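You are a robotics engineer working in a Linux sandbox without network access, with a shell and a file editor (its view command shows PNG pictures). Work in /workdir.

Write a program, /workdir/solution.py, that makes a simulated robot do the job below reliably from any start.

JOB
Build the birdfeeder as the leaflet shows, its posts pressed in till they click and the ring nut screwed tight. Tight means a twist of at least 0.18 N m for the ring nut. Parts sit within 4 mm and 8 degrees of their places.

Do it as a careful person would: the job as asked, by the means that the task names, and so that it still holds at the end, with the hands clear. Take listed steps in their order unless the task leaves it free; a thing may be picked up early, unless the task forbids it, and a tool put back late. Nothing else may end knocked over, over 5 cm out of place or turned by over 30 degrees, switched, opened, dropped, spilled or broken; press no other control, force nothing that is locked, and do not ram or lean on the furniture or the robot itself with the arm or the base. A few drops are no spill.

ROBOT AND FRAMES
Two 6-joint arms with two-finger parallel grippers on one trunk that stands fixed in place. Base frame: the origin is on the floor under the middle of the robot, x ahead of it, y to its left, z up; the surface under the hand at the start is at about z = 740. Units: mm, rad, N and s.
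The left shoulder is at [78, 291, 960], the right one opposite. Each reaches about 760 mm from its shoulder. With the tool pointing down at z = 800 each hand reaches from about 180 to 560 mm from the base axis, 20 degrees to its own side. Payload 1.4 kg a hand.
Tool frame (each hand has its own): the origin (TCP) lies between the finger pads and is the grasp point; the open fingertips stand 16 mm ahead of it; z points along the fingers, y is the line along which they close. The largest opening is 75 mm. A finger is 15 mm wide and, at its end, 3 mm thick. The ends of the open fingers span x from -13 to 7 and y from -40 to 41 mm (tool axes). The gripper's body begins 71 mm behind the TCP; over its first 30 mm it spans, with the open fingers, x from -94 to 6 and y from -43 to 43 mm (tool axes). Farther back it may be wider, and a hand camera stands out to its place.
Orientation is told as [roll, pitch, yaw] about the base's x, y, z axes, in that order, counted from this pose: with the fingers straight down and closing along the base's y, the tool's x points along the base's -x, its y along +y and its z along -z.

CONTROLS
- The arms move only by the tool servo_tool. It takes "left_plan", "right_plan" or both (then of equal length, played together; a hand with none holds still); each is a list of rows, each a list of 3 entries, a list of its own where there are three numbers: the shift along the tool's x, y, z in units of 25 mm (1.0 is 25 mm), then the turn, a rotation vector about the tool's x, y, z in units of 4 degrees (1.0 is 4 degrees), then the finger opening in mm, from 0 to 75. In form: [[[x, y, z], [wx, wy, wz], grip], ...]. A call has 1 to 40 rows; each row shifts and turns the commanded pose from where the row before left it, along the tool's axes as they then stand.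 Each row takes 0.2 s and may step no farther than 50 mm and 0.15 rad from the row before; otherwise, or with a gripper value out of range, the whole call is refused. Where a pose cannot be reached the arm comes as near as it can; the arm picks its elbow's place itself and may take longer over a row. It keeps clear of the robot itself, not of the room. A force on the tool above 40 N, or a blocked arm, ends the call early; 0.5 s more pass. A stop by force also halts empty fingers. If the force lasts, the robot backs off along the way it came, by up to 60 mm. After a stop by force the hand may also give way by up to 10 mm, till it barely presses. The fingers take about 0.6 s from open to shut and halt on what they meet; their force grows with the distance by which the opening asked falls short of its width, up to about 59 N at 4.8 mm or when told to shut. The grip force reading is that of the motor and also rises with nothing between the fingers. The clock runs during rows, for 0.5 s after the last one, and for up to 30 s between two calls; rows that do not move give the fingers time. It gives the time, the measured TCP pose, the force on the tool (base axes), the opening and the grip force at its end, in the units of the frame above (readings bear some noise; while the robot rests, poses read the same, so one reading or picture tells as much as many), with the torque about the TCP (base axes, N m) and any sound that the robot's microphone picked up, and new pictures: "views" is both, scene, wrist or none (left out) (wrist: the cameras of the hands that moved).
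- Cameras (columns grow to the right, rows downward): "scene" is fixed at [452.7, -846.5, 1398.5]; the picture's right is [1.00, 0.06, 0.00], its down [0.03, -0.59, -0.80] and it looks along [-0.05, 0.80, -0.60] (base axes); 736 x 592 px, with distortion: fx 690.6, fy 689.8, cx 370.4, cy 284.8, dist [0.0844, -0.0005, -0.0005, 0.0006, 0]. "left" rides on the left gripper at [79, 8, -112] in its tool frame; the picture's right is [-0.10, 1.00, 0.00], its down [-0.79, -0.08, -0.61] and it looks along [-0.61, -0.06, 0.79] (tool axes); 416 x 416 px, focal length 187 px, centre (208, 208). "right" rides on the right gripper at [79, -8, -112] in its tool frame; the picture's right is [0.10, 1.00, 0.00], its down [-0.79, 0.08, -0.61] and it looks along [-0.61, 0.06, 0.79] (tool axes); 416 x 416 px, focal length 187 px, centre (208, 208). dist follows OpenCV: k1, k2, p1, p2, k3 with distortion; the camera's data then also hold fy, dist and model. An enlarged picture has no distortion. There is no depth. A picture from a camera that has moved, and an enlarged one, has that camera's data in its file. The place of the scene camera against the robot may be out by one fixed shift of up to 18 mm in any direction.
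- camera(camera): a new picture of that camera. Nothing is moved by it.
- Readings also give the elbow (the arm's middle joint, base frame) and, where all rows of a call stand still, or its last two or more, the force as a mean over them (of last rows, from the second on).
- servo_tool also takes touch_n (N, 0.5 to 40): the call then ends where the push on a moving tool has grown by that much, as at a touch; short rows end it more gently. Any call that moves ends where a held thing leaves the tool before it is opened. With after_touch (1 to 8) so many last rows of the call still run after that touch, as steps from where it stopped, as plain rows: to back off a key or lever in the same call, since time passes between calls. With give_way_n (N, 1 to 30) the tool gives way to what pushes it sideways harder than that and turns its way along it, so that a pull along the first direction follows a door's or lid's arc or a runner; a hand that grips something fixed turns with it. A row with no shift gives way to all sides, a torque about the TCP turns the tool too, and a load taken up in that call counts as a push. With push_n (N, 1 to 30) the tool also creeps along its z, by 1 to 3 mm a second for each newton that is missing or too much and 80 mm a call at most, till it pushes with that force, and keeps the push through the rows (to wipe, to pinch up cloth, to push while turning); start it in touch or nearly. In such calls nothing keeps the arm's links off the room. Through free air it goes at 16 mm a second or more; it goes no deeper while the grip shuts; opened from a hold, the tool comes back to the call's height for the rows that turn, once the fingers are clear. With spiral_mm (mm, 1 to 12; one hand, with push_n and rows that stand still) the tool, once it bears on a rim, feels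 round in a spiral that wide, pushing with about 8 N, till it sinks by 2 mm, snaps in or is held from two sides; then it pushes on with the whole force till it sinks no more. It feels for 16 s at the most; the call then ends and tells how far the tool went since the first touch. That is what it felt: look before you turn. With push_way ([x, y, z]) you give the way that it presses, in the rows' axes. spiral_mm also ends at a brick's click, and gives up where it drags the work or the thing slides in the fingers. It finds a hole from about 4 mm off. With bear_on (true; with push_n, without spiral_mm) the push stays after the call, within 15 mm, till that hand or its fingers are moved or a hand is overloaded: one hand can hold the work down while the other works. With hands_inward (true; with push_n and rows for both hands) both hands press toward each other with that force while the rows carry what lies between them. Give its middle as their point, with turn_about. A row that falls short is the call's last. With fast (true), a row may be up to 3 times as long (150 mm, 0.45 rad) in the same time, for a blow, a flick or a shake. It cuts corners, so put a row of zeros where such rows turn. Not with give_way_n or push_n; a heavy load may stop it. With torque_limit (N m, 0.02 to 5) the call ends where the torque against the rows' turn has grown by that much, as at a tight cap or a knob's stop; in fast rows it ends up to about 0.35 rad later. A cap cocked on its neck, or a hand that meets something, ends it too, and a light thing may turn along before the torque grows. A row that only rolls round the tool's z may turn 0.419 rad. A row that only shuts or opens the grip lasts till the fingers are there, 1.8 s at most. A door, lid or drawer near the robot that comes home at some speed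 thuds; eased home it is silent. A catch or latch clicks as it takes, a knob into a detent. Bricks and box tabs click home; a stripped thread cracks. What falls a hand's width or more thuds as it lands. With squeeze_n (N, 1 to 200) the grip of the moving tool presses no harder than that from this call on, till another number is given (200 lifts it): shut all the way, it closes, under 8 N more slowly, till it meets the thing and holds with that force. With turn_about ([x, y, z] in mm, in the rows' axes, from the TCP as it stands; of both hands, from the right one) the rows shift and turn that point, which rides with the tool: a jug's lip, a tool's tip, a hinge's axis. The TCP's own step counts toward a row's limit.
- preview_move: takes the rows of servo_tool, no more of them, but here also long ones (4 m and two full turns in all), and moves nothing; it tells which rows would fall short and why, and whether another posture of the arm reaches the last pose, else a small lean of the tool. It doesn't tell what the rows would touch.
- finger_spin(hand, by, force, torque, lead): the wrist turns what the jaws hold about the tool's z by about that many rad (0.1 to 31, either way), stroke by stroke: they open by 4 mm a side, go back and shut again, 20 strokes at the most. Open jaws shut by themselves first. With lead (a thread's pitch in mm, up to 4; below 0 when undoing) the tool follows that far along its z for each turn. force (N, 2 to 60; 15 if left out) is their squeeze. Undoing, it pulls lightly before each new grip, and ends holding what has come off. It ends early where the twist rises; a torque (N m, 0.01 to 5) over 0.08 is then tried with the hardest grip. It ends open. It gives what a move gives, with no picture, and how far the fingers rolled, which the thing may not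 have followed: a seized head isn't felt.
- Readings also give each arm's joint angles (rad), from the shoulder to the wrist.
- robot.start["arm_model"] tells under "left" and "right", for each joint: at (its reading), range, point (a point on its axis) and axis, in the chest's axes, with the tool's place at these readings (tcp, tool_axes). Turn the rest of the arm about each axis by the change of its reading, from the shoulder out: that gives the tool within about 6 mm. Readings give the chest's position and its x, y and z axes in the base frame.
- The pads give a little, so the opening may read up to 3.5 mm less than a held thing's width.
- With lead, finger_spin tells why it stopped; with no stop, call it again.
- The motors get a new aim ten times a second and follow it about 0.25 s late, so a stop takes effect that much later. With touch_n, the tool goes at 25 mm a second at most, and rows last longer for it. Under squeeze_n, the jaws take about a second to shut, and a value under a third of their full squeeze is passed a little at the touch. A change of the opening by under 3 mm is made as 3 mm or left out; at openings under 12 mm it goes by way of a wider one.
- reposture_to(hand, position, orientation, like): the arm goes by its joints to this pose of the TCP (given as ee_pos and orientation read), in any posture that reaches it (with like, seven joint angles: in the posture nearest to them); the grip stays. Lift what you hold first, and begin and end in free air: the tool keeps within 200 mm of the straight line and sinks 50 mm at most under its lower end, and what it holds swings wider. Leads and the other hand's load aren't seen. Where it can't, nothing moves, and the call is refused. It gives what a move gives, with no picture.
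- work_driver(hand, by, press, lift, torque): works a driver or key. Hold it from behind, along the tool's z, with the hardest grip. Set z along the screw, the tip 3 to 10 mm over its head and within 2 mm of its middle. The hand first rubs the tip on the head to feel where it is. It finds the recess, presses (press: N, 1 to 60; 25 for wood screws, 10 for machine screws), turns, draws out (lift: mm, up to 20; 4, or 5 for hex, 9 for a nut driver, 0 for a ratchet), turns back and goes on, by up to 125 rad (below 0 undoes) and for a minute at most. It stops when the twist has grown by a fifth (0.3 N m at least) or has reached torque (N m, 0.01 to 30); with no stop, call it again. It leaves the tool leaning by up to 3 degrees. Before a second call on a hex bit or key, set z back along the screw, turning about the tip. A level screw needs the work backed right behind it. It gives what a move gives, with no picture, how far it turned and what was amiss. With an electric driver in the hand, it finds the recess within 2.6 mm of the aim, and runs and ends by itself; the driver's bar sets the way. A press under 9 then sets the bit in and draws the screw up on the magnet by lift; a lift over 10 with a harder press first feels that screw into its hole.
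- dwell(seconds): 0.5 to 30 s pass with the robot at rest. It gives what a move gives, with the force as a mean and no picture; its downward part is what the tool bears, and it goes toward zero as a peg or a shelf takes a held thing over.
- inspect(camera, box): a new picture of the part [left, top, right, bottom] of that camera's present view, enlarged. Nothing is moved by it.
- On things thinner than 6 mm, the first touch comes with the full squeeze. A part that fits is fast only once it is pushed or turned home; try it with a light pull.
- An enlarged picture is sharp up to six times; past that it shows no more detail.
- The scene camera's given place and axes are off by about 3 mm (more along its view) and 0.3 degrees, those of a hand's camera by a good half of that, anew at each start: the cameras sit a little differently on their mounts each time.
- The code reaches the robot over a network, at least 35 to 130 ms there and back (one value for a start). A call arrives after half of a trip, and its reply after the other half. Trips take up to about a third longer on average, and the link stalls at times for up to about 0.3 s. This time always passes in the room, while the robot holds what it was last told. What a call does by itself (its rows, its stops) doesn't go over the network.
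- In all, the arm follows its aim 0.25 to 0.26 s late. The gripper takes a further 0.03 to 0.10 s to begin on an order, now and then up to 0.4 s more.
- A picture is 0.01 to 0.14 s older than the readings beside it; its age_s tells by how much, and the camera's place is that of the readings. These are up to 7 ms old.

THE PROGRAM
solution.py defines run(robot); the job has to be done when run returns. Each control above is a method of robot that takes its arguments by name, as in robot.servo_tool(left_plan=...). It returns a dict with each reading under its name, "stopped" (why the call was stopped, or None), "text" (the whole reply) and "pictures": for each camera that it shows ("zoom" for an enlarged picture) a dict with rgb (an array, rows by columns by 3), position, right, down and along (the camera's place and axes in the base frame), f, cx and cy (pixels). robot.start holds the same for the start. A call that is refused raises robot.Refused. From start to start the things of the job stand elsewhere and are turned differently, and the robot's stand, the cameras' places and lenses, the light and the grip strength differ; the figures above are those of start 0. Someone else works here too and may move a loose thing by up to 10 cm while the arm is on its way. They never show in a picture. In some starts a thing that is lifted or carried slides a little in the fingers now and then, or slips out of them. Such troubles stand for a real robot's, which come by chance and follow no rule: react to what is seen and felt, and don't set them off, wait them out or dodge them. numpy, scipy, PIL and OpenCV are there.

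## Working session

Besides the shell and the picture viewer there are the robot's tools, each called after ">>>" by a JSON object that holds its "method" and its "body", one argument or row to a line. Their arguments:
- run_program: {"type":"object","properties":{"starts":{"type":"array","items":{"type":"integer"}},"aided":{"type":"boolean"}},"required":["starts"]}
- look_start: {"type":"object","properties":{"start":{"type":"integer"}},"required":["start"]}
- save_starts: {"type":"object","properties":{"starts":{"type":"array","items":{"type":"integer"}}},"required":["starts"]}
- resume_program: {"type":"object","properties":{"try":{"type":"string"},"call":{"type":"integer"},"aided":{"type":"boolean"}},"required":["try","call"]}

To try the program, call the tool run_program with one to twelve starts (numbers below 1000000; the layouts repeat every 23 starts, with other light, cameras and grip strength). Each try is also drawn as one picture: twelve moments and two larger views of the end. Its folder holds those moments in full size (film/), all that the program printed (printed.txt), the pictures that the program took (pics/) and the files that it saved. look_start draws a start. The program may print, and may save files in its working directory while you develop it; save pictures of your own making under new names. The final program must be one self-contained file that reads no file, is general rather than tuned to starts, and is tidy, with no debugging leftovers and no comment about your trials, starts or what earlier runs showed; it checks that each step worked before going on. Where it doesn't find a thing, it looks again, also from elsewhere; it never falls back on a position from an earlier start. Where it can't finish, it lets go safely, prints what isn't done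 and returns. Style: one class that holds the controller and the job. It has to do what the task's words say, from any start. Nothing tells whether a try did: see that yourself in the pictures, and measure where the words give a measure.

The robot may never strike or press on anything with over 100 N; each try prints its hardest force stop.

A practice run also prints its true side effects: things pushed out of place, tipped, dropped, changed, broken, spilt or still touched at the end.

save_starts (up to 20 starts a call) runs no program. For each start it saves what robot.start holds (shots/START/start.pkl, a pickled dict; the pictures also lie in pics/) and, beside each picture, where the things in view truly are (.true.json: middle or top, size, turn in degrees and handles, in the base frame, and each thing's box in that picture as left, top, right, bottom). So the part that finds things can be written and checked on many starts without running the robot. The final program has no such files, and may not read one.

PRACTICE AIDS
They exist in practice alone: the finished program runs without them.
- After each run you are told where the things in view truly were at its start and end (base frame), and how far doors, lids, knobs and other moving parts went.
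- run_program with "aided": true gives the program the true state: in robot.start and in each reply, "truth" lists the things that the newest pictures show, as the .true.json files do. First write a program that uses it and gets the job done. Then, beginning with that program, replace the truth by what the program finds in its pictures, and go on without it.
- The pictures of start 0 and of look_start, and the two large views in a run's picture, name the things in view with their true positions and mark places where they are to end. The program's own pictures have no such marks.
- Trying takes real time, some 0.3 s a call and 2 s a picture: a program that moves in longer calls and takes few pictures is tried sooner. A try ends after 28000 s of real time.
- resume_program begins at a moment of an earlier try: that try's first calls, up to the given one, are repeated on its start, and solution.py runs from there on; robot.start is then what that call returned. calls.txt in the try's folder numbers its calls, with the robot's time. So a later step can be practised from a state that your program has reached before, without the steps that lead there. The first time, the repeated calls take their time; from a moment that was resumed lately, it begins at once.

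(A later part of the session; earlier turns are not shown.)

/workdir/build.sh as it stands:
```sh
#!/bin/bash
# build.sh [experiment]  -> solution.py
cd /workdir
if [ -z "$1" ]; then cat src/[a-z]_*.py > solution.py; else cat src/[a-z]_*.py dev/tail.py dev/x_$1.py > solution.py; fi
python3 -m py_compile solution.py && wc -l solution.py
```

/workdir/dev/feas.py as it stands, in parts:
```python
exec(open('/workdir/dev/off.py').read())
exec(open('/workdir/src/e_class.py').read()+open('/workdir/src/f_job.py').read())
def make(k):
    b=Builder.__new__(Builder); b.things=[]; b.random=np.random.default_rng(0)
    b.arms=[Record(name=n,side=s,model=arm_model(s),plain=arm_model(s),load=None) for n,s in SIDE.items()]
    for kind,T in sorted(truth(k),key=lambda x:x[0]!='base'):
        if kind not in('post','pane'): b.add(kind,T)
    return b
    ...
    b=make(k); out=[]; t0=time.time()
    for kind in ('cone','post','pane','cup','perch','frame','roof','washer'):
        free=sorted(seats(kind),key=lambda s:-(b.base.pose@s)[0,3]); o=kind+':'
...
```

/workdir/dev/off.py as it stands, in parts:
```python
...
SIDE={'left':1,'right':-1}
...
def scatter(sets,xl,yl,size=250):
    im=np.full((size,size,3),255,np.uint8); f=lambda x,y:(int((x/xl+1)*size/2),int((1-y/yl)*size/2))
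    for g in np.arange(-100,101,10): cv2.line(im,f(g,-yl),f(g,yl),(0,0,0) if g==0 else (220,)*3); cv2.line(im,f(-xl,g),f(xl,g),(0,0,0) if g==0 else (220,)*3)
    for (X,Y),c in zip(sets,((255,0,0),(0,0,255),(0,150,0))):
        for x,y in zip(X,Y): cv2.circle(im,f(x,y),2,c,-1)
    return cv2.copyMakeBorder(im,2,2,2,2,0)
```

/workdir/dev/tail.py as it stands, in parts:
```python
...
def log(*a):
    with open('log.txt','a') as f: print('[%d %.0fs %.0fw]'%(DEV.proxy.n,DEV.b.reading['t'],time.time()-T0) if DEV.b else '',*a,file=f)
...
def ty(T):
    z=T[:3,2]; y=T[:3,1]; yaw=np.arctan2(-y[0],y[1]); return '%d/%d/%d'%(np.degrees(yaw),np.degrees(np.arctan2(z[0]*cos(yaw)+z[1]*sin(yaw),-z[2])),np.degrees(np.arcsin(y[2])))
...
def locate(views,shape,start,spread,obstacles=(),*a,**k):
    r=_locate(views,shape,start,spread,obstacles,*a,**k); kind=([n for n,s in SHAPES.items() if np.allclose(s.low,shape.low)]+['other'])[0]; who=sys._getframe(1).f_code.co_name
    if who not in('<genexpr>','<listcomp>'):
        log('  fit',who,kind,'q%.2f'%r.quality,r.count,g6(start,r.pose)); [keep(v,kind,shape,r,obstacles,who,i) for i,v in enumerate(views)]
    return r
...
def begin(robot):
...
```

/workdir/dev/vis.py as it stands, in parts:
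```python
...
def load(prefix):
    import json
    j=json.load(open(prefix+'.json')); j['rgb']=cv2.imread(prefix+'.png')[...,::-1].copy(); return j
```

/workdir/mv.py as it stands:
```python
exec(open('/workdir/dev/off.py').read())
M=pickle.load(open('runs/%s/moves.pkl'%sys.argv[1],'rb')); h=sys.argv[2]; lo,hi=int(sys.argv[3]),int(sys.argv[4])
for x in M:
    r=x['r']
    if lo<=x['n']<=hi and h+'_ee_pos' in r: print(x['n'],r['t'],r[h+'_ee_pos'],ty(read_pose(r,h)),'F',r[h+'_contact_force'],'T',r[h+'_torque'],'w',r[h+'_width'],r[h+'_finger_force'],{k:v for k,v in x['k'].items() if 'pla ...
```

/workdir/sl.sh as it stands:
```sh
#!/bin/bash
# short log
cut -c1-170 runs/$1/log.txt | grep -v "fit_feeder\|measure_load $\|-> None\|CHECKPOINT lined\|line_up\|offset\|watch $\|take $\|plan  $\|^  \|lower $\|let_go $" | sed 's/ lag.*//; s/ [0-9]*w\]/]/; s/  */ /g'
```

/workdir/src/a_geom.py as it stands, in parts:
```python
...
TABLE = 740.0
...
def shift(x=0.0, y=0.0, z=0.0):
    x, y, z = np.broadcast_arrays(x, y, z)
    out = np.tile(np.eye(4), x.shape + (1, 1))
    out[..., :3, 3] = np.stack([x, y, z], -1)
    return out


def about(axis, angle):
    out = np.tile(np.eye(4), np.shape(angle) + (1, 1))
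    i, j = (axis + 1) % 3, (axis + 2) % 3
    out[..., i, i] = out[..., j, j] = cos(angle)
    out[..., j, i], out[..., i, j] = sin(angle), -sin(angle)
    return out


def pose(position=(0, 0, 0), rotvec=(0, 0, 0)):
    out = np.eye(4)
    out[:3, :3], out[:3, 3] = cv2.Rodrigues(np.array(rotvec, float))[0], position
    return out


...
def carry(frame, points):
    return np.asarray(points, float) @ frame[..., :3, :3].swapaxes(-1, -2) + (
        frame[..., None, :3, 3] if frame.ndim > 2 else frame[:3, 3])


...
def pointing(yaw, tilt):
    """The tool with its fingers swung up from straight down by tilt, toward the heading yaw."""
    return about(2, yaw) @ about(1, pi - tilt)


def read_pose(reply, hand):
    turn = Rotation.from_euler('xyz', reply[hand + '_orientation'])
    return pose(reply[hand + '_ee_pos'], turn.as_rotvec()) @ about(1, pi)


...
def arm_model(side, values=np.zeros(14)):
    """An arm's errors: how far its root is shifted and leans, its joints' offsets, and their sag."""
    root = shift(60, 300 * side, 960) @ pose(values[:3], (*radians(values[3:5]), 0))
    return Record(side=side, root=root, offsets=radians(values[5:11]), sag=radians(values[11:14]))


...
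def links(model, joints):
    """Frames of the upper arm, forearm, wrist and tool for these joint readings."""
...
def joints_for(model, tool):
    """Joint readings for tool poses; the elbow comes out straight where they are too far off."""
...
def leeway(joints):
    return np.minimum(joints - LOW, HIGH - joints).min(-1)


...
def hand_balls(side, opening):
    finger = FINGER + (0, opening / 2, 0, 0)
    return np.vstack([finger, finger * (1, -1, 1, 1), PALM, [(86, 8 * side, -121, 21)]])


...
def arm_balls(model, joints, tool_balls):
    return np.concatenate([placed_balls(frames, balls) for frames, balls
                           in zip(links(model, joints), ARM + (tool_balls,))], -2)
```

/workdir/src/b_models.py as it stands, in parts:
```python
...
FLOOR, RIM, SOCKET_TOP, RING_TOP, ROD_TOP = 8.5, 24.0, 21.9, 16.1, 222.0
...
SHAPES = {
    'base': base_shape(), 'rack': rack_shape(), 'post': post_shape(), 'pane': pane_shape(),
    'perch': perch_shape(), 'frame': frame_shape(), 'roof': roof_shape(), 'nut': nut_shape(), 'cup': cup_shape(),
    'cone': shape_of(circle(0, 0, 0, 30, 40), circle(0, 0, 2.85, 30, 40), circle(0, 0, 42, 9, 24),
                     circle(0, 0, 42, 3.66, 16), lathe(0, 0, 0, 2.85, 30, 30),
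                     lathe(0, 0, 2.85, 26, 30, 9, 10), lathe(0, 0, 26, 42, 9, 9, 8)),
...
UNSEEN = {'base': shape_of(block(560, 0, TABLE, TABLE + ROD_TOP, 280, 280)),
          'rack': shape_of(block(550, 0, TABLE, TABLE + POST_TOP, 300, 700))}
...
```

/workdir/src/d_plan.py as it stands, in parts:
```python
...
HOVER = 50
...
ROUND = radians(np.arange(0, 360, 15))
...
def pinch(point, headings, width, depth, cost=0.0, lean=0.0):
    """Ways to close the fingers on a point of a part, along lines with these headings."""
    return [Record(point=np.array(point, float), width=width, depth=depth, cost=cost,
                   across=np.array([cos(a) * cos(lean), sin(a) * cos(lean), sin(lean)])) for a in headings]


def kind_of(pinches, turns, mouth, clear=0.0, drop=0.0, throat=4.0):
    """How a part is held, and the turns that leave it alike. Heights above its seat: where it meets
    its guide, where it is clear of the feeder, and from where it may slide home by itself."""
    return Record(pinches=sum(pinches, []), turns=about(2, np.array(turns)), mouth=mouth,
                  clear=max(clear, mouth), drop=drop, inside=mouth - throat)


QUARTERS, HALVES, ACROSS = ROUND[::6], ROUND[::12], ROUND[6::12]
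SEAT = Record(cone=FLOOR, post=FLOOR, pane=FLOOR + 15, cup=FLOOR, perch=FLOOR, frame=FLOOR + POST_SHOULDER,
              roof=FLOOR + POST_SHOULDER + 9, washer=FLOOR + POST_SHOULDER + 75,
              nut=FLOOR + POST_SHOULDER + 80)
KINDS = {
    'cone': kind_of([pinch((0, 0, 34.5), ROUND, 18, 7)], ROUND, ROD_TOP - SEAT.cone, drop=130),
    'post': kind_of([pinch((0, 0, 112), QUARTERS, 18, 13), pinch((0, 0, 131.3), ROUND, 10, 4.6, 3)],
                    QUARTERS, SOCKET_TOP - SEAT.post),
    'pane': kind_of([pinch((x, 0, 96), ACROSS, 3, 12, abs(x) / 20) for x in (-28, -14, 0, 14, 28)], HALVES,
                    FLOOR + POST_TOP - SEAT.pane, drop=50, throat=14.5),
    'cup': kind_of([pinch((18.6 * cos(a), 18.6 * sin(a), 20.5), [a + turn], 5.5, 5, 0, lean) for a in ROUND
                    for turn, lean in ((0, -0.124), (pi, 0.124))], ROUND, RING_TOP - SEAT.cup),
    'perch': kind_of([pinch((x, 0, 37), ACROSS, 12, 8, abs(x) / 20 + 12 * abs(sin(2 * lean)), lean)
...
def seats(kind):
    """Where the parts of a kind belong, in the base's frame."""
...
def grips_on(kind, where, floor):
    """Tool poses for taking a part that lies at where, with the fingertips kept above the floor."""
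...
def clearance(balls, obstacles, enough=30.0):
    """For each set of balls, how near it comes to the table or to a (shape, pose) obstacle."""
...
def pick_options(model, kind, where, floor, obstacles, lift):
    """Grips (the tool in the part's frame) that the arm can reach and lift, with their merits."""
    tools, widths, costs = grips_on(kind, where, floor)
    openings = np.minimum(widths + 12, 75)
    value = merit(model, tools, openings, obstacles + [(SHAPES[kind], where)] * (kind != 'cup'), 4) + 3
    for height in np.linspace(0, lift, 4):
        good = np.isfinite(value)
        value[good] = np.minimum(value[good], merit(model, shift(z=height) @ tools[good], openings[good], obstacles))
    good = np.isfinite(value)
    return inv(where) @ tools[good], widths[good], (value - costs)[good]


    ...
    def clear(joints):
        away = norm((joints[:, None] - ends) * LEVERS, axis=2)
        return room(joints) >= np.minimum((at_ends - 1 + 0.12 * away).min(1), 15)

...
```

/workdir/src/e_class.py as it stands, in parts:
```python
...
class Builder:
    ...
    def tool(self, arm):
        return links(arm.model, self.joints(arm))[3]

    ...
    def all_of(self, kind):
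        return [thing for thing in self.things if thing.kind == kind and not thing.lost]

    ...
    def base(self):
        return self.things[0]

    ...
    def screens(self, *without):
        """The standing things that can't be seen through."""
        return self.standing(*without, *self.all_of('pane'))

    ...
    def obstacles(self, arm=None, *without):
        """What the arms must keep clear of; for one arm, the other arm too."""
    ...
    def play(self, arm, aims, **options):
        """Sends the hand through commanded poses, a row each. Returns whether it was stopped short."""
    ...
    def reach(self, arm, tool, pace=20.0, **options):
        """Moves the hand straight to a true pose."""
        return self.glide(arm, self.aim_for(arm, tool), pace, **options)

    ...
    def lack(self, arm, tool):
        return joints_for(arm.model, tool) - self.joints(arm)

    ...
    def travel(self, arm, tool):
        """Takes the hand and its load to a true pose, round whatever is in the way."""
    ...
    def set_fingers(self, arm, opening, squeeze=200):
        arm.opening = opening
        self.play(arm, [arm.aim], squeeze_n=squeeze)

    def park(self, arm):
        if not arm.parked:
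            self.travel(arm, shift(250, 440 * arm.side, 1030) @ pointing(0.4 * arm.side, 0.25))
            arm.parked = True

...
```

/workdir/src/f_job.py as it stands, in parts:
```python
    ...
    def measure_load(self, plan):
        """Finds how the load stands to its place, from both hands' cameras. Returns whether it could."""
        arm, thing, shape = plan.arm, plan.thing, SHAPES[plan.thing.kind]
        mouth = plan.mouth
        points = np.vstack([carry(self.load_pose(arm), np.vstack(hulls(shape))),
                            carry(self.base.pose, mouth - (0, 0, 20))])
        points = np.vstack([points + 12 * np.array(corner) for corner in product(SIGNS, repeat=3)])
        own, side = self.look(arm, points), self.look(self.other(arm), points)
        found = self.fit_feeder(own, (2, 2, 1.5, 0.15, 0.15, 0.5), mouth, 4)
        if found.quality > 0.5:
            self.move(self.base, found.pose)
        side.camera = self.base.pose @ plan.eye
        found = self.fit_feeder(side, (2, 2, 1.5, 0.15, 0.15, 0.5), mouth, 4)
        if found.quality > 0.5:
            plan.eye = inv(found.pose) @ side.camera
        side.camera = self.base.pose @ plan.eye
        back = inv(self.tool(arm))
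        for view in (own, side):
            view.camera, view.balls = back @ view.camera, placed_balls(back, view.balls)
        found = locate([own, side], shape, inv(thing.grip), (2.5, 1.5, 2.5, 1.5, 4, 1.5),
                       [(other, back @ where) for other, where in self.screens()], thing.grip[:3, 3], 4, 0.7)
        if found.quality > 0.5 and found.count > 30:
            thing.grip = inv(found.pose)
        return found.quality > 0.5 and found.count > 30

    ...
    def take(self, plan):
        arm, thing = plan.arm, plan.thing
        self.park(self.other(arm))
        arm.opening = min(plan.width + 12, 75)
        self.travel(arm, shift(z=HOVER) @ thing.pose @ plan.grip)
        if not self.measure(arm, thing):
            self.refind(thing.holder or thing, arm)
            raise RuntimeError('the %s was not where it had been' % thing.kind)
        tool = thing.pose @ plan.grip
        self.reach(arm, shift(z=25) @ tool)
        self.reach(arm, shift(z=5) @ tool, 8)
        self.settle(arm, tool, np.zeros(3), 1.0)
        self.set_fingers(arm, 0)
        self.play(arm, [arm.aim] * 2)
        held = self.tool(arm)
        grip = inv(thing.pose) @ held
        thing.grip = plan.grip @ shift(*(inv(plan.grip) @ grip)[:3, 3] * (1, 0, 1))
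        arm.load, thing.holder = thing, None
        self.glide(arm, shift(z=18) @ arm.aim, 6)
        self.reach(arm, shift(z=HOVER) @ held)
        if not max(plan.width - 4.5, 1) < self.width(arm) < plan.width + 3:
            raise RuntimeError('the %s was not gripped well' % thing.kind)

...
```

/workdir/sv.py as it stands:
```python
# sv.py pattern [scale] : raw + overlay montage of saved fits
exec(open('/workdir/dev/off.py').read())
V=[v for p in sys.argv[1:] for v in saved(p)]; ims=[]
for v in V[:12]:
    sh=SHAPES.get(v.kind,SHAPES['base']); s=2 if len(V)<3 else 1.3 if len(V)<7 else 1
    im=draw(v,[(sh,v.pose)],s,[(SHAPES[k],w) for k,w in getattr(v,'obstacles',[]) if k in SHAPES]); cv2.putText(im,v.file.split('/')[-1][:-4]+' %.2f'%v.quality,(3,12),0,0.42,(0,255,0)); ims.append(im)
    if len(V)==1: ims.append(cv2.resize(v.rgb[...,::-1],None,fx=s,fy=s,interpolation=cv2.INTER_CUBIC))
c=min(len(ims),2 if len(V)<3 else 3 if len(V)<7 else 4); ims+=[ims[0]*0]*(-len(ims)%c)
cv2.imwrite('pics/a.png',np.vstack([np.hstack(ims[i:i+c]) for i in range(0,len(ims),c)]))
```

View /workdir/pics/a.png

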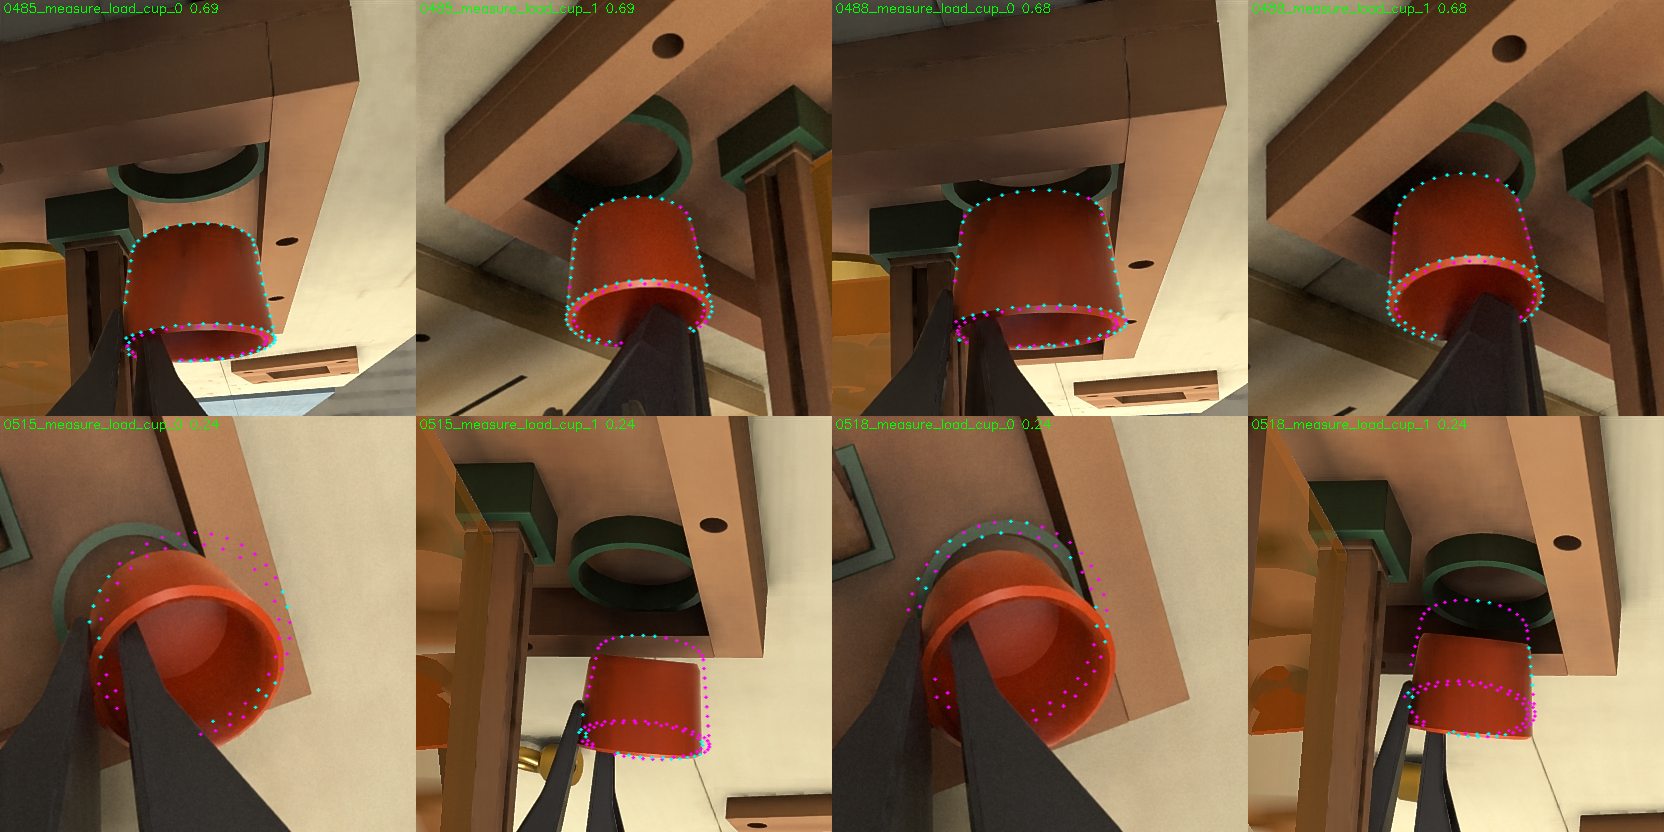

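```bash
cd /workdir && python3 - <<'E'
def sub(f,a,b):
    s=open(f).read(); assert a in s,(f,a); open(f,'w').write(s.replace(a,b,1))
sub('src/d_plan.py','''    'cup': kind_of([pinch((18.6 * cos(a), 18.6 * sin(a), 20.5), [a + turn], 5.5, 5, 0, lean) for a in ROUND
                    for turn, lean in ((0, -0.124), (pi, 0.124))], ROUND, RING_TOP - SEAT.cup),''',
'''    'cup': kind_of([pinch((0, 0, 25), ROUND, 39, 5)], ROUND, RING_TOP - SEAT.cup, RIM - SEAT.cup),''')
sub('src/d_plan.py',"obstacles + [(SHAPES[kind], where)] * (kind != 'cup'), 4)","obstacles + [(SHAPES[kind], where)], 4)")
sub('src/d_plan.py',"[pinch((x, 0, 96), ACROSS, 3, 12, abs(x) / 20) for x in (-28, -14, 0, 14, 28)], HALVES,","[pinch((x, 0, 96), ACROSS, 3, 12, abs(x) / 20) for x in (-28, -14, 0, 14, 28)]\n                    + [pinch((x, 0, z), ACROSS, 3, 12, 3) for x in (-28, 28) for z in (66, 81)], HALVES,")
sub('src/d_plan.py',"drop=50, throat","drop=70, throat")
E
sed -i "s/for kind in ('cone','post','pane','cup','perch','frame','roof','washer'):/for kind in ('cone','post','pane','cup','perch','frame','roof','washer'):/" dev/feas.py
cat > feas.sh <<'E'
export OMP_NUM_THREADS=1; (python3 dev/feas.py 0 1 2 3 4 5 > /tmp/f1.txt &  python3 dev/feas.py 6 7 8 9 10 11 > /tmp/f2.txt; wait); cat /tmp/f1.txt /tmp/f2.txt | cut -d'|' -f$1 | cut -c1-330
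E
bash feas.sh 3,4
```

```text
 pane: l54(11)^12 l54(11)^12 r45(11)^12 r45(10)^25 | cup: l45(11) r54(12) 
 pane: FAIL[[471.0, -183.0], [471.0, -307.0], [523.0, -183.0], [523.0, -307.0]] l65(8)^25 r45(8)^12 r45(5)^38 | cup: l54(12) l55(12) 
 pane: r65(10)^12 l65(10)^12 l54(11)^12 r54(11)^12 | cup: l0(11) l-11(11) 
 pane: l54(11)^12 r45(11)^12 r35(10)^25 r45(11)^12 | cup: l0(11) r35(11) 
 pane: l54(11)^12 l54(11)^12 l65(10)^12 l54(11)^12 | cup: r45(11) FAIL[[187.0, 223.0]] 
 pane: l54(11)^12 l54(11)^12 r45(8)^25 r35(9)^38 | cup: r45(10) l0(11) 
 pane: l65(10)^12 r45(11)^12 r35(9)^25 r45(11)^12 | cup: r55(10) l55(10) 
 pane: l54(11)^12 r45(11)^12 l65(10)^12 r45(11)^12 | cup: l-11(11) r45(11) 
 pane: l65(10)^12 l65(8)^25 r35(9)^25 r35(7)^25 | cup: l54(12) r45(11) 
 pane: r35(10)^25 r35(10)^25 r35(10)^25 r24(10)^38 | cup: l-11(11) l54(12) 
 pane: l54(11)^12 l45(10)^25 r35(9)^38 r24(10)^38 | cup: l35(11) r35(11) 
 pane: l54(11)^12 l54(11)^12 r45(11)^12 r45(10)^12 | cup: r54(12) l-11(12) 
```

```bash
cd /workdir && cat > /tmp/a.py <<'E'
__name__='x'; exec(open('/workdir/dev/feas.py').read())
b=make(1)
for kind in ('cone','post'):
    for t,s in zip(b.all_of(kind),seats(kind)): t.pose,t.holder=b.base.pose@s,b.base
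seat=sorted(seats('pane'),key=lambda s:-(b.base.pose@s)[0,3])[0]
t=b.all_of('pane')[0]; obs=b.obstacles(None,t)
tools,w,c=grips_on('pane',np.eye(4),0)
for arm in b.arms:
    res=[]
    for turn in KINDS['pane'].turns:
        for g in tools:
            H=np.array([141,125,110,70,50,25]); T=shift(z=H)@b.base.pose@seat@turn@g; q=joints_for(arm.model,T)
            res.append((leeway(q[:4]).min(),ty(T[0]),g[:3,3].round(),leeway(q),clearance(arm_balls(arm.model,q,hand_balls(arm.side,10)),obs),q[0]))
    res.sort(key=lambda r:-r[0])
    for r in res[:5]: print(arm.name,*r[1:])
    g,_,v=pick_options(arm.model,'pane',t.pose,TABLE,obs,HOVER); print(len(g),sorted(set(ty(t.pose@x) for x in g)))
E
python3 /tmp/a.py
```

```text
left -102/45 [ 25.   0. 100.] [-0.16 -0.16 -0.16 -0.16 -0.16 -0.16] [ 14.51   8.48   2.38  -8.46  -8.87 -11.23] [ 0.34  1.09  0.24  1.69  0.79 -1.39]
left -102/54 [24.  0. 99.] [-0.16 -0.16 -0.16 -0.16 -0.16 -0.16] [20.27  9.8   0.62 -5.13 -0.65 -4.3 ] [ 0.29  1.12  0.24  1.67  0.62 -1.43]
left -102/65 [24.  0. 97.] [-0.16 -0.16 -0.16 -0.16 -0.16 -0.16] [22.16 11.02  1.37  2.48  4.66 -0.28] [ 0.25  1.15  0.24  1.66  0.44 -1.48]
left -102/78 [23.  0. 94.] [-0.16 -0.16 -0.16 -0.16 -0.16 -0.16] [22.16  9.55  1.93  7.06  8.81 -1.66] [ 0.21  1.22  0.24  1.69  0.21 -1.58]
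left -102/24 [26.  0. 71.] [-0.16 -0.16 -0.16 -0.16 -0.16 -0.16] [ -3.74  -5.84  -1.28  -6.4  -11.72 -10.94] [ 0.45  1.11  0.24  1.69  1.16 -1.31]
18 ['-90/45', '-90/54', '-90/65', '-90/78']
right 78/65 [32. -0. 67.] [0.71 0.71 0.71 0.71 0.71 0.71] [30.   30.   30.   12.31  0.13 -3.9 ] [ 0.41  0.73  1.19  0.32  0.74 -0.54]
right 78/65 [32. -0. 82.] [0.71 0.71 0.71 0.71 0.71 0.71] [30.   30.   30.   25.25  8.03 -3.9 ] [ 0.41  0.72  1.14  0.38  0.74 -0.54]
right 78/65 [-32.   0.  67.] [0.71 0.71 0.71 0.71 0.71 0.71] [30.   30.   30.   12.31  0.13 -3.9 ] [ 0.41  0.73  1.19  0.32  0.74 -0.54]
right 78/65 [-32.   0.  82.] [0.71 0.71 0.71 0.71 0.71 0.71] [30.   30.   30.   25.25  8.03 -3.9 ] [ 0.41  0.72  1.14  0.38  0.74 -0.54]
right 78/65 [32. -0. 97.] [0.69 0.71 0.71 0.71 0.71 0.71] [30.   30.   30.   30.   20.78  1.23] [ 0.41  0.72  1.09  0.44  0.74 -0.54]
83 ['-90/-11', '-90/-24', '-90/0', '-90/11', '-90/24', '90/-11', '90/-24', '90/0', '90/11', '90/24', '90/35', '90/45']
```

```bash
cd /workdir && python3 - <<'E'
def sub(f,a,b):
    s=open(f).read(); assert a in s,(f,a); open(f,'w').write(s.replace(a,b,1))
sub('src/f_job.py','''        found = locate([own, side], shape, inv(thing.grip), (2.5, 1.5, 2.5, 1.5, 4, 1.5),
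                       [(other, back @ where) for other, where in self.screens()], thing.grip[:3, 3], 4, 0.7)
''','''        screens = [(other, back @ where) for other, where in self.screens()]
        spread, anchor = (2.5, 1.5, 2.5, 1.5, 4, 1.5), thing.grip[:3, 3]
        found = locate([own, side], shape, inv(thing.grip), spread, screens, anchor, 4, 0.7)
        for swing in radians([0, 10, -10, 20, -20, 30, -30, 42, -42]) if found.quality < 0.6 else ():
            other = locate([own, side], shape, about(1, swing) @ inv(thing.grip), spread, screens, anchor, 10, 0)
            found = max(found, other, key=lambda result: result.count * result.quality)
''')
sub('src/f_job.py',"        self.set_fingers(arm, 0)\n","        self.set_fingers(arm, 0, 20 if thing.kind == 'cup' else 200)\n")
E
./build.sh job
```

```text
1582 solution.py
```

>>> {"method": "resume_program", "body": {
  "try": "022_start0",
  "call": 469
}}

```text
start 0: the program ran to its end; ended at 816 s after 70 calls; force stops 0; side effects: birds perch is still touched; picture: runs/027_start0/film.png
truly, at the start (base frame, mm): birdfeeder base middle [435.0, 100.0, 851.0], turned -90.0 degrees; seed cone middle [310.0, 356.0, 761.0], turned 91.0 degrees; amber pane middle [468.0, -137.0, 798.0], turned -91.0 degrees; bird perch middle [251.0, -178.0, 761.0], turned -146.0 degrees; amber pane middle [467.0, -261.0, 798.0], turned -91.0 degrees; bird perch middle [589.0, 35.0, 761.0], turned -104.0 degrees; amber pane middle [416.0, -137.0, 798.0], turned -91.0 degrees; bird perch middle [252.0, 0.0, 761.0], turned -43.0 degrees; amber pane middle [415.0, -261.0, 798.0], turned -91.0 degrees; bird perch middle [654.0, -365.0, 761.0], turned -112.0 degrees; jelly cup middle [609.0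, 178.0, 753.0], turned 144.0 degrees; jelly cup middle [259.0, 202.0, 753.0], turned -123.0 degrees; top frame middle [291.0, 491.0, 746.0], turned -169.0 degrees; birdfeeder roof middle [606.0, 424.0, 773.0], turned -77.0 degrees; roof washer middle [252.0, 98.0, 742.0], turned 177.0 degrees; corner post middle [526.0, -95.0, 812.0], turned -91.0 degrees
truly, at the end (base frame, mm): birdfeeder base middle [439.0, 101.0, 851.0], turned -91.0 degrees; seed cone middle [439.0, 101.0, 769.0], turned 166.0 degrees; amber pane middle [440.0, 146.0, 818.0], turned 0.0 degrees; bird perch middle [547.0, 106.0, 806.0], turned -91.0 degrees; amber pane middle [395.0, 102.0, 818.0], turned -90.0 degrees; bird perch middle [589.0, 35.0, 761.0], turned -104.0 degrees; amber pane middle [484.0, 100.0, 818.0], turned -91.0 degrees; bird perch middle [252.0, 0.0, 761.0], turned -43.0 degrees; amber pane middle [439.0, 56.0, 818.0], turned 179.0 degrees; bird perch middle [654.0, -365.0, 761.0], turned -112.0 degrees; jelly cup middle [362.0, 180.0, 761.0], turned 102.0 degrees; jelly cup middle [360.0, 24.0, 761.0], turned -171.0 degrees; top frame middle [291.0, 491.0, 746.0], turned -169.0 degrees; birdfeeder roof middle [606.0, 424.0, 773.0], turned -77.0 degrees; roof washer middle [252.0, 98.0, 742.0], turned 177.0 degrees; corner post middle [485.0, 145.0, 816.0], turned 179.0 degrees
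EXC
```

```bash
cd /workdir && ./sl.sh 027_start0 | head -70; python3 sv.py '027_start0/v/*load_perch*' '027_start0/v/*measure_perch*'; python3 mv.py 027_start0 right 530 540
```

```text
[469 707s] resumed 022_start0 469 706.5 [array([0., 0., 0.]), array([ 0.6, -0.3, 0.3])]
[469 707s] plan right v11.7 [265.28 200.17] 91/55/0 -> [ 79. -79.] 45/55/0 rel 0.0 grip [-0. -6.61 34.9 ]
[472 713s] fit measure cup q0.63 64 [-8.31 2.45 3.37 0.7 -0.22 -0.02]
[479 722s] held 35.6 [ 0.67 0. -0.3 -0. 0. -0. ]
[482 730s] eye [-132.01 254.53 145.95] -62/49/0
[485 730s] fit measure_load cup q0.72 107 [-1.1 0.19 0.18 -1.09 0. 1.74]
[485 730s] seen True [-4.66 -2.11 37.72] rot [1.99 2.16 0.23] F [0.6, 0.5, 1.0]
[486 732s] glide<reach [-0.56 -2.03 15.66] rot [ 0.1 0.63 -0.01] F [0.2, 0.3, 2.2]
[488 732s] fit measure_load cup q0.69 100 [-0.05 -0.06 0.06 -0.07 -0.05 0.13]
[488 732s] seen True [ 0.38 -0.56 16.05] rot [ 0.25 0.72 -0.38] F [0.2, 0.3, 2.2]
[488 732s] enter 
[489 734s] creep<settle [ 0.15 0.23 10.05] rot [ 0.04 -0.18 0.1 ] F [-0.6, -2.3, 2.3]
[490 736s] glide<enter [0.98 0.21 0.88] rot [ 0.03 -0.17 0.1 ] F [-1.1, -0.4, 1.8]
[491 737s] glide<reach [-1.02 -0.06 -0.72] rot [ 0.07 -0.21 0.22] F [-3.0, -5.1, 5.0]
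[494 741s] glide<reach [ 0.34 -0.05 35.8 ] rot [ 0.09 -0.03 0.17] F [-1.2, 0.2, -2.7]
[495 741s] CHECKPOINT placed cup
[495 741s] plan left v11.4 [617.82 173.91] -3/45/0 -> [-79. -79.] -44/44/0 rel 0.0 grip [-6.21 0. 36.3 ]
[498 750s] fit measure cup q0.70 70 [-2.09 4.81 0.99 0.21 0.11 -0.01]
[505 759s] held 35.6 [-0.98 0. -0.59 -0. -0. 0. ]
[508 768s] eye [ -68.41 -327.67 175.65] 78/49/0
[511 768s] fit measure_load cup q0.63 94 [-1.96 -0.03 0.33 -0.14 0.66 0.17]
[511 768s] seen True [-2.98 -9.47 32.39] rot [0.69 0.66 0.61] F [-1.4, 0.6, 0.4]
[512 770s] glide<reach [-3.24 -1.8 13.51] rot [0.26 0.55 0.21] F [-3.7, -0.2, 2.0]
[514 770s] fit measure_load cup q0.61 83 [-0.47 0.3 0.48 -0.16 -0.41 0.12]
[514 770s] seen True [-2. -1.1 13.29] rot [ 0.02 0.01 -0.15] F [-3.7, -0.2, 2.0]
[514 770s] enter 
[515 773s] creep<settle [ 0.64 -1.02 11.2 ] rot [-0.04 -0.08 -0.45] F [-2.8, 0.8, 1.8]
[516 774s] creep<settle [ 0.14 0.33 10.36] rot [ 0.02 -0.3 -0.08] F [-0.1, 0.0, 1.4]
[517 776s] glide<enter [1.57 2.38 3.48] rot [-0.32 -0.74 -0.17] F [-8.0, 3.1, 10.3]
[518 777s] glide<reach [2.23 2.78 2.07] rot [-1.44 -0.92 -0.71] F [-7.3, 2.8, 15.2]
[519 778s] glide<reach [2.28 2.9 2. ] rot [-1.55 -0.98 -0.75] F [-6.9, 2.0, 14.1]
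[522 781s] glide<reach [-1.57 -1.01 34.54] rot [-0.18 -0.13 -0.07] F [-0.2, 0.3, -2.9]
[523 781s] CHECKPOINT placed cup
[523 781s] plan left v9.9 [ 247.86 -177.3 ] -145/45/0 -> [ 0. 107.] -90/44/0 rel 0.0 grip [-15.58 -0. 45.27]
[526 795s] fit measure perch q0.82 42 [ 4.05 -2.34 -1.35 0.4 -0.46 -0.74]
[535 806s] held 11.0 [-0.92 0. -0.79 -0. -0. 0. ]
[538 815s] eye [-138.76 -240.04 157.78] 58/49/0
[539 815s] Traceback (most recent call last):
RuntimeError: the base was not where it had been

[539 815s] CHECKPOINT exc
530 800.1 [250.5, -438.1, 1029.2] -25/13 F [-0.4, -0.3, -0.4] T [-0.03, -0.03, -0.01] w 45.8 0.0 {}  
531 801.3 [250.5, -438.1, 1029.2] -25/13 F [-0.2, -0.2, -0.8] T [0.0, -0.08, 0.01] w 45.8 0.1 {}  
532 802.4 [250.5, -438.1, 1029.2] -25/13 F [0.1, 0.9, 0.4] T [0.03, -0.07, 0.03] w 45.8 0.1 {'squeeze_n': 200}  
533 803.4 [250.5, -438.1, 1029.2] -25/13 F [-0.3, 0.1, 0.9] T [0.0, -0.04, 0.04] w 45.8 0.1 {}  
534 804.8 [250.5, -438.1, 1029.2] -25/13 F [-0.2, -0.5, 0.0] T [0.0, -0.04, 0.05] w 45.8 0.0 {}  
535 805.9 [250.5, -438.1, 1029.2] -25/13 F [0.9, 0.1, 0.4] T [0.0, -0.05, 0.01] w 45.8 0.0 {}  
536 810.2 [250.5, -438.1, 1029.2] -25/13 F [-0.4, -0.1, -0.6] T [0.02, -0.05, 0.01] w 45.8 0.0 {}  
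537 814.7 [470.3, -15.3, 893.2] 56/49 F [-1.7, -1.4, 0.5] T [-0.03, 0.02, -0.03] w 45.8 0.0 {}  
```

View /workdir/pics/a.png

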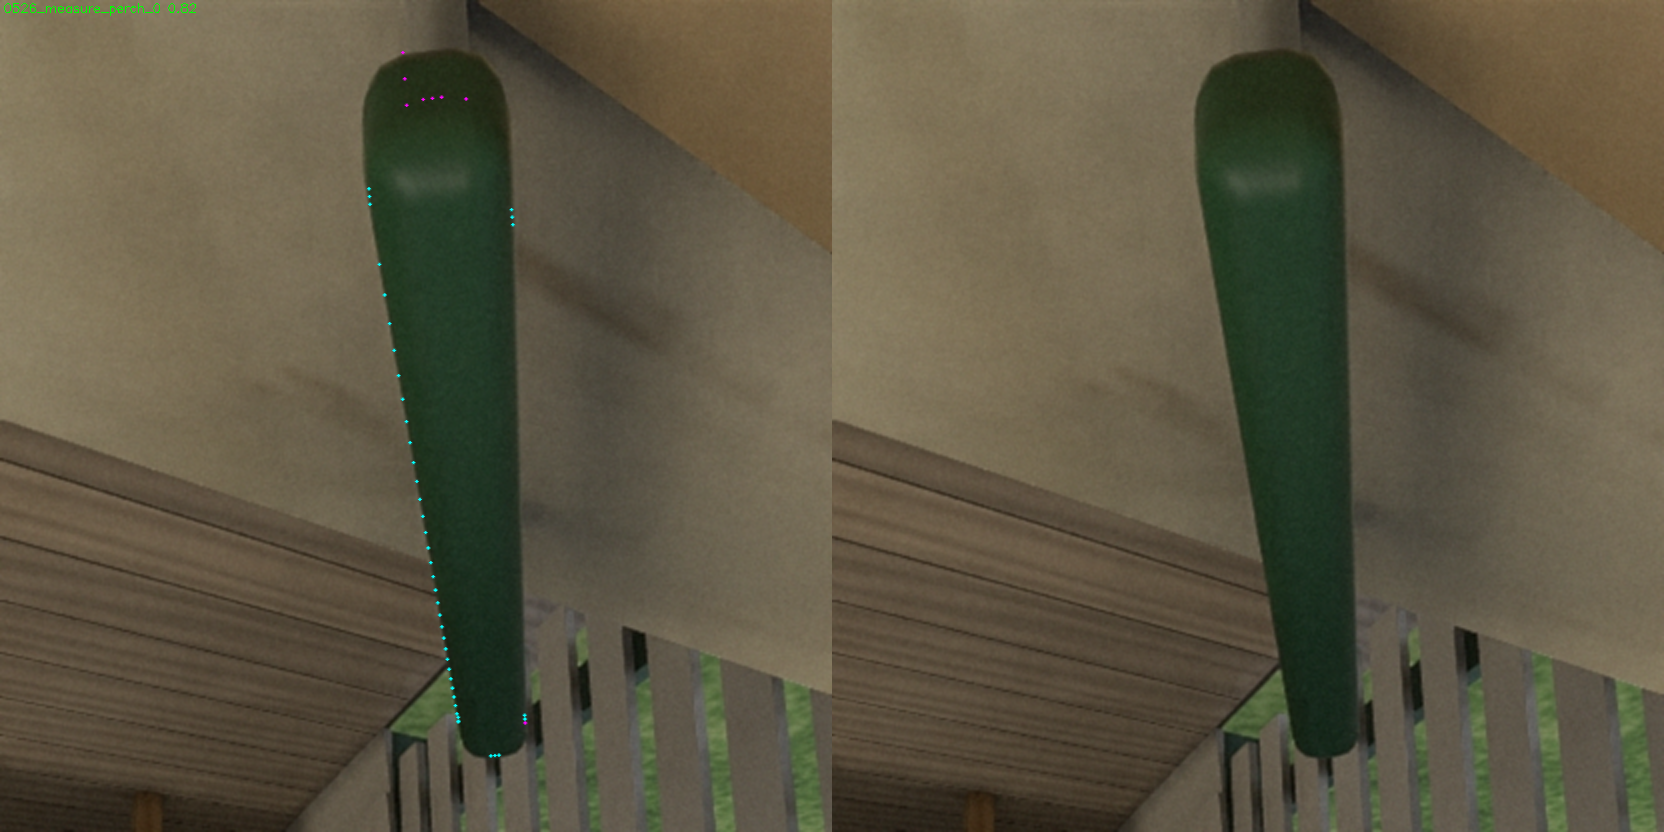

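```bash
cd /workdir && grep "^\[539" runs/027_start0/log.txt | head -3 | cut -c1-150; cat > /tmp/a.py <<'E'
exec(open('/workdir/dev/off.py').read())
X=[];Y=[];S=[];P=[]
for f in ['020_start0','020_start1','020_start2','022_start0','027_start0','026_start0']:
    M=pickle.load(open('runs/%s/moves.pkl'%f,'rb'))
    for a,b in zip(M,M[1:]):
        for i,h in enumerate(SIDE):
            rows=b['k'].get(h+'_plan')
            if not rows or len(rows)!=3 or b['r'].get('stopped') or abs(b['r'][h+'_contact_force'][2])>4.5: continue
            m=arm_model(SIDE[h]); aim=b['aims'][i]
            for r in rows: aim=aim@pose(np.array(r[0])*25,np.array(r[1])*radians(4))
            c0,c1,q0,q1=(joints_for(m,T) for T in (b['aims'][i],aim,read_pose(a['r'],h),read_pose(b['r'],h)))
            if np.abs(c1-q0).max()<0.06: X.append(c1-q0); Y.append(q1-q0); S.append(i); P.append(c1-c0)
X,Y,S,P=map(np.array,(X,Y,S,P)); print(len(X))
ims=[scatter([(X[S==i,j]*1e3,Y[S==i,j]*1e3) for i in (0,1)],*( (12,12) if j<3 else (30,30)),420) for j in range(6)]
cv2.imwrite('pics/a.png',np.vstack([np.hstack(ims[:3]),np.hstack(ims[3:])]))
E
python3 /tmp/a.py
```

```text
[539 815s 118w]   fit fit_feeder base q0.37 130 [ 8.58  0.33  1.09 -0.83  1.05 -0.69]
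[539 815s 118w] line_up RAISED the base was not where it had been
[539 815s 118w] Traceback (most recent call last):
182
```

View /workdir/pics/a.png

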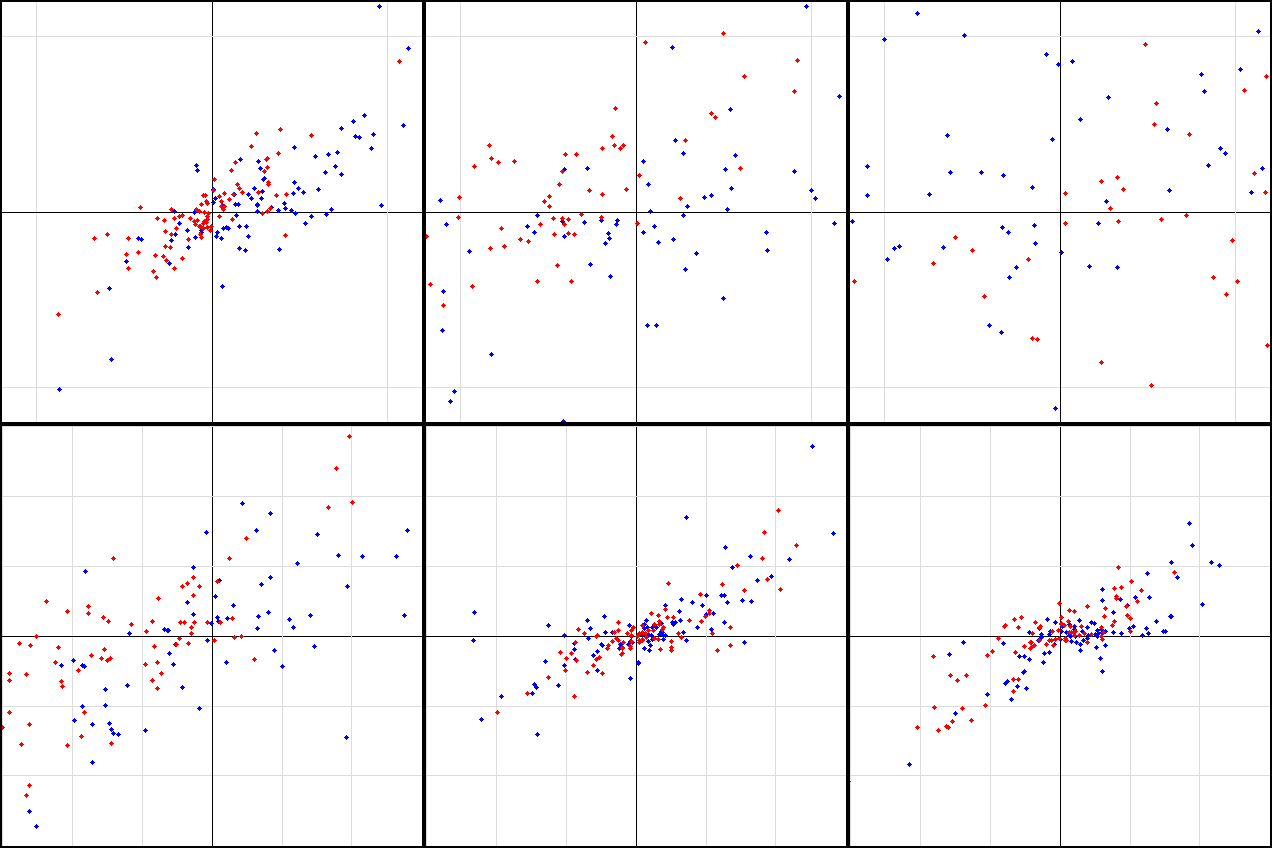

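```bash
cd /workdir && cat > dev/x_peck.py <<'E'
def run(robot):
    b,_=begin(robot); R=np.random.default_rng(1); UNSEEN.clear(); b.things=[]
    for arm in b.arms: b.park(arm)
    for arm in b.arms:
        s=arm.side
        for p,h,t in (((520,60*s,1010),-1.2,0.8),((380,100*s,1000),-0.5,0.2),((430,0,1020),-0.3,1.0),((350,150*s,990),-1.0,-0.3)):
            T=shift(*p)@pointing(h*s,t); q=joints_for(arm.model,T)
            if leeway(q)<0.1: log('skip',p); continue
            pt=inv(T)[:3,:3]@(0,0,-50)
            for rise,rows in ((15,2),(8,1),(25,2)):
                b.travel(arm,shift(*R.normal(size=2)*15,30)@T); b.reach(arm,T,10); out=[]
                for k in range(6):
                    aim=links(arm.plain,joints_for(arm.plain,arm.aim)+b.lack(arm,T))[3]
                    b.play(arm,[shift(z=rise)@aim]*2+[shift(z=z)@aim for z in np.linspace(rise,0,rows+1)[1:]])
                    out.append(carry(b.tool(arm),pt)-carry(T,pt))
                e0=out[-1]; b.play(arm,[shift(z=-5)@arm.aim]); d=carry(b.tool(arm),pt)-carry(T,pt)-e0
                log(arm.name[0],p[0],rise,'xy',np.array([norm(e[:2]) for e in out]).round(1),'z',np.array([e[2] for e in out]).round(1),'drift',d.round(1))
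        b.park(arm)
E
./build.sh peck
```

```text
1583 solution.py
```

>>> {"method": "run_program", "body": {
  "starts": [0,2]
}}

```text
start 0: the program ran to its end; ended at 241 s after 166 calls; force stops 0; side effects: none; picture: runs/028_start0/film.png
truly, at the start (base frame, mm): birdfeeder base middle [435.0, 100.0, 851.0], turned -90.0 degrees; seed cone middle [310.0, 356.0, 761.0], turned 91.0 degrees; amber pane middle [468.0, -137.0, 798.0], turned -91.0 degrees; bird perch middle [251.0, -178.0, 761.0], turned -146.0 degrees; amber pane middle [467.0, -261.0, 798.0], turned -91.0 degrees; bird perch middle [589.0, 35.0, 761.0], turned -104.0 degrees; amber pane middle [416.0, -137.0, 798.0], turned -91.0 degrees; bird perch middle [252.0, 0.0, 761.0], turned -43.0 degrees; amber pane middle [415.0, -261.0, 798.0], turned -91.0 degrees; bird perch middle [654.0, -365.0, 761.0], turned -112.0 degrees; jelly cup middle [609.0, 178.0, 753.0], turned 144.0 degrees; jelly cup middle [259.0, 202.0, 753.0], turned -123.0 degrees; top frame middle [291.0, 491.0, 746.0], turned -169.0 degrees; birdfeeder roof middle [606.0, 424.0, 773.0], turned -77.0 degrees; roof washer middle [252.0, 98.0, 742.0], turned 177.0 degrees; corner post middle [526.0, -95.0, 812.0], turned -91.0 degrees
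truly, at the end (base frame, mm): birdfeeder base middle [435.0, 100.0, 851.0], turned -90.0 degrees; seed cone middle [310.0, 356.0, 761.0], turned 91.0 degrees; amber pane middle [468.0, -137.0, 798.0], turned -91.0 degrees; bird perch middle [251.0, -178.0, 761.0], turned -146.0 degrees; amber pane middle [467.0, -261.0, 798.0], turned -91.0 degrees; bird perch middle [589.0, 35.0, 761.0], turned -104.0 degrees; amber pane middle [416.0, -137.0, 798.0], turned -91.0 degrees; bird perch middle [252.0, 0.0, 761.0], turned -43.0 degrees; amber pane middle [415.0, -261.0, 798.0], turned -91.0 degrees; bird perch middle [654.0, -365.0, 761.0], turned -112.0 degrees; jelly cup middle [609.0, 178.0, 753.0], turned 144.0 degrees; jelly cup middle [259.0, 202.0, 753.0], turned -123.0 degrees; top frame middle [291.0, 491.0, 746.0], turned -169.0 degrees; birdfeeder roof middle [606.0, 424.0, 773.0], turned -77.0 degrees; roof washer middle [252.0, 98.0, 742.0], turned 177.0 degrees; corner post middle [526.0, -95.0, 812.0], turned -91.0 degrees

start 2: the program ran to its end; ended at 240 s after 166 calls; force stops 0; side effects: none; picture: runs/028_start2/film.png
truly, at the start (base frame, mm): birdfeeder base middle [464.0, 138.0, 851.0], turned 79.0 degrees; seed cone middle [528.0, 373.0, 761.0], turned -154.0 degrees; amber pane middle [473.0, -83.0, 798.0], turned -90.0 degrees; bird perch middle [262.0, -297.0, 761.0], turned 49.0 degrees; amber pane middle [473.0, -207.0, 798.0], turned -90.0 degrees; bird perch middle [665.0, -298.0, 761.0], turned 84.0 degrees; amber pane middle [421.0, -83.0, 798.0], turned -90.0 degrees; bird perch middle [261.0, -111.0, 761.0], turned -34.0 degrees; amber pane middle [421.0, -207.0, 798.0], turned -90.0 degrees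; bird perch middle [268.0, 27.0, 761.0], turned 42.0 degrees; jelly cup middle [233.0, 116.0, 753.0], turned 2.0 degrees; jelly cup middle [408.0, 349.0, 753.0], turned -97.0 degrees; top frame middle [293.0, 463.0, 746.0], turned 171.0 degrees; birdfeeder roof middle [526.0, 541.0, 773.0], turned -102.0 degrees; roof washer middle [263.0, 173.0, 742.0], turned -168.0 degrees; corner post middle [530.0, -40.0, 812.0], turned -90.0 degrees
truly, at the end (base frame, mm): birdfeeder base middle [464.0, 138.0, 851.0], turned 79.0 degrees; seed cone middle [528.0, 373.0, 761.0], turned -154.0 degrees; amber pane middle [473.0, -83.0, 798.0], turned -90.0 degrees; bird perch middle [262.0, -297.0, 761.0], turned 49.0 degrees; amber pane middle [473.0, -207.0, 798.0], turned -90.0 degrees; bird perch middle [665.0, -298.0, 761.0], turned 84.0 degrees; amber pane middle [421.0, -83.0, 798.0], turned -90.0 degrees; bird perch middle [261.0, -111.0, 761.0], turned -34.0 degrees; amber pane middle [421.0, -207.0, 798.0], turned -90.0 degrees; bird perch middle [268.0, 27.0, 761.0], turned 42.0 degrees; jelly cup middle [233.0, 116.0, 753.0], turned 2.0 degrees; jelly cup middle [408.0, 349.0, 753.0], turned -97.0 degrees; top frame middle [293.0, 463.0, 746.0], turned 171.0 degrees; birdfeeder roof middle [526.0, 541.0, 773.0], turned -102.0 degrees; roof washer middle [263.0, 173.0, 742.0], turned -168.0 degrees; corner post middle [530.0, -40.0, 812.0], turned -90.0 degrees
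```

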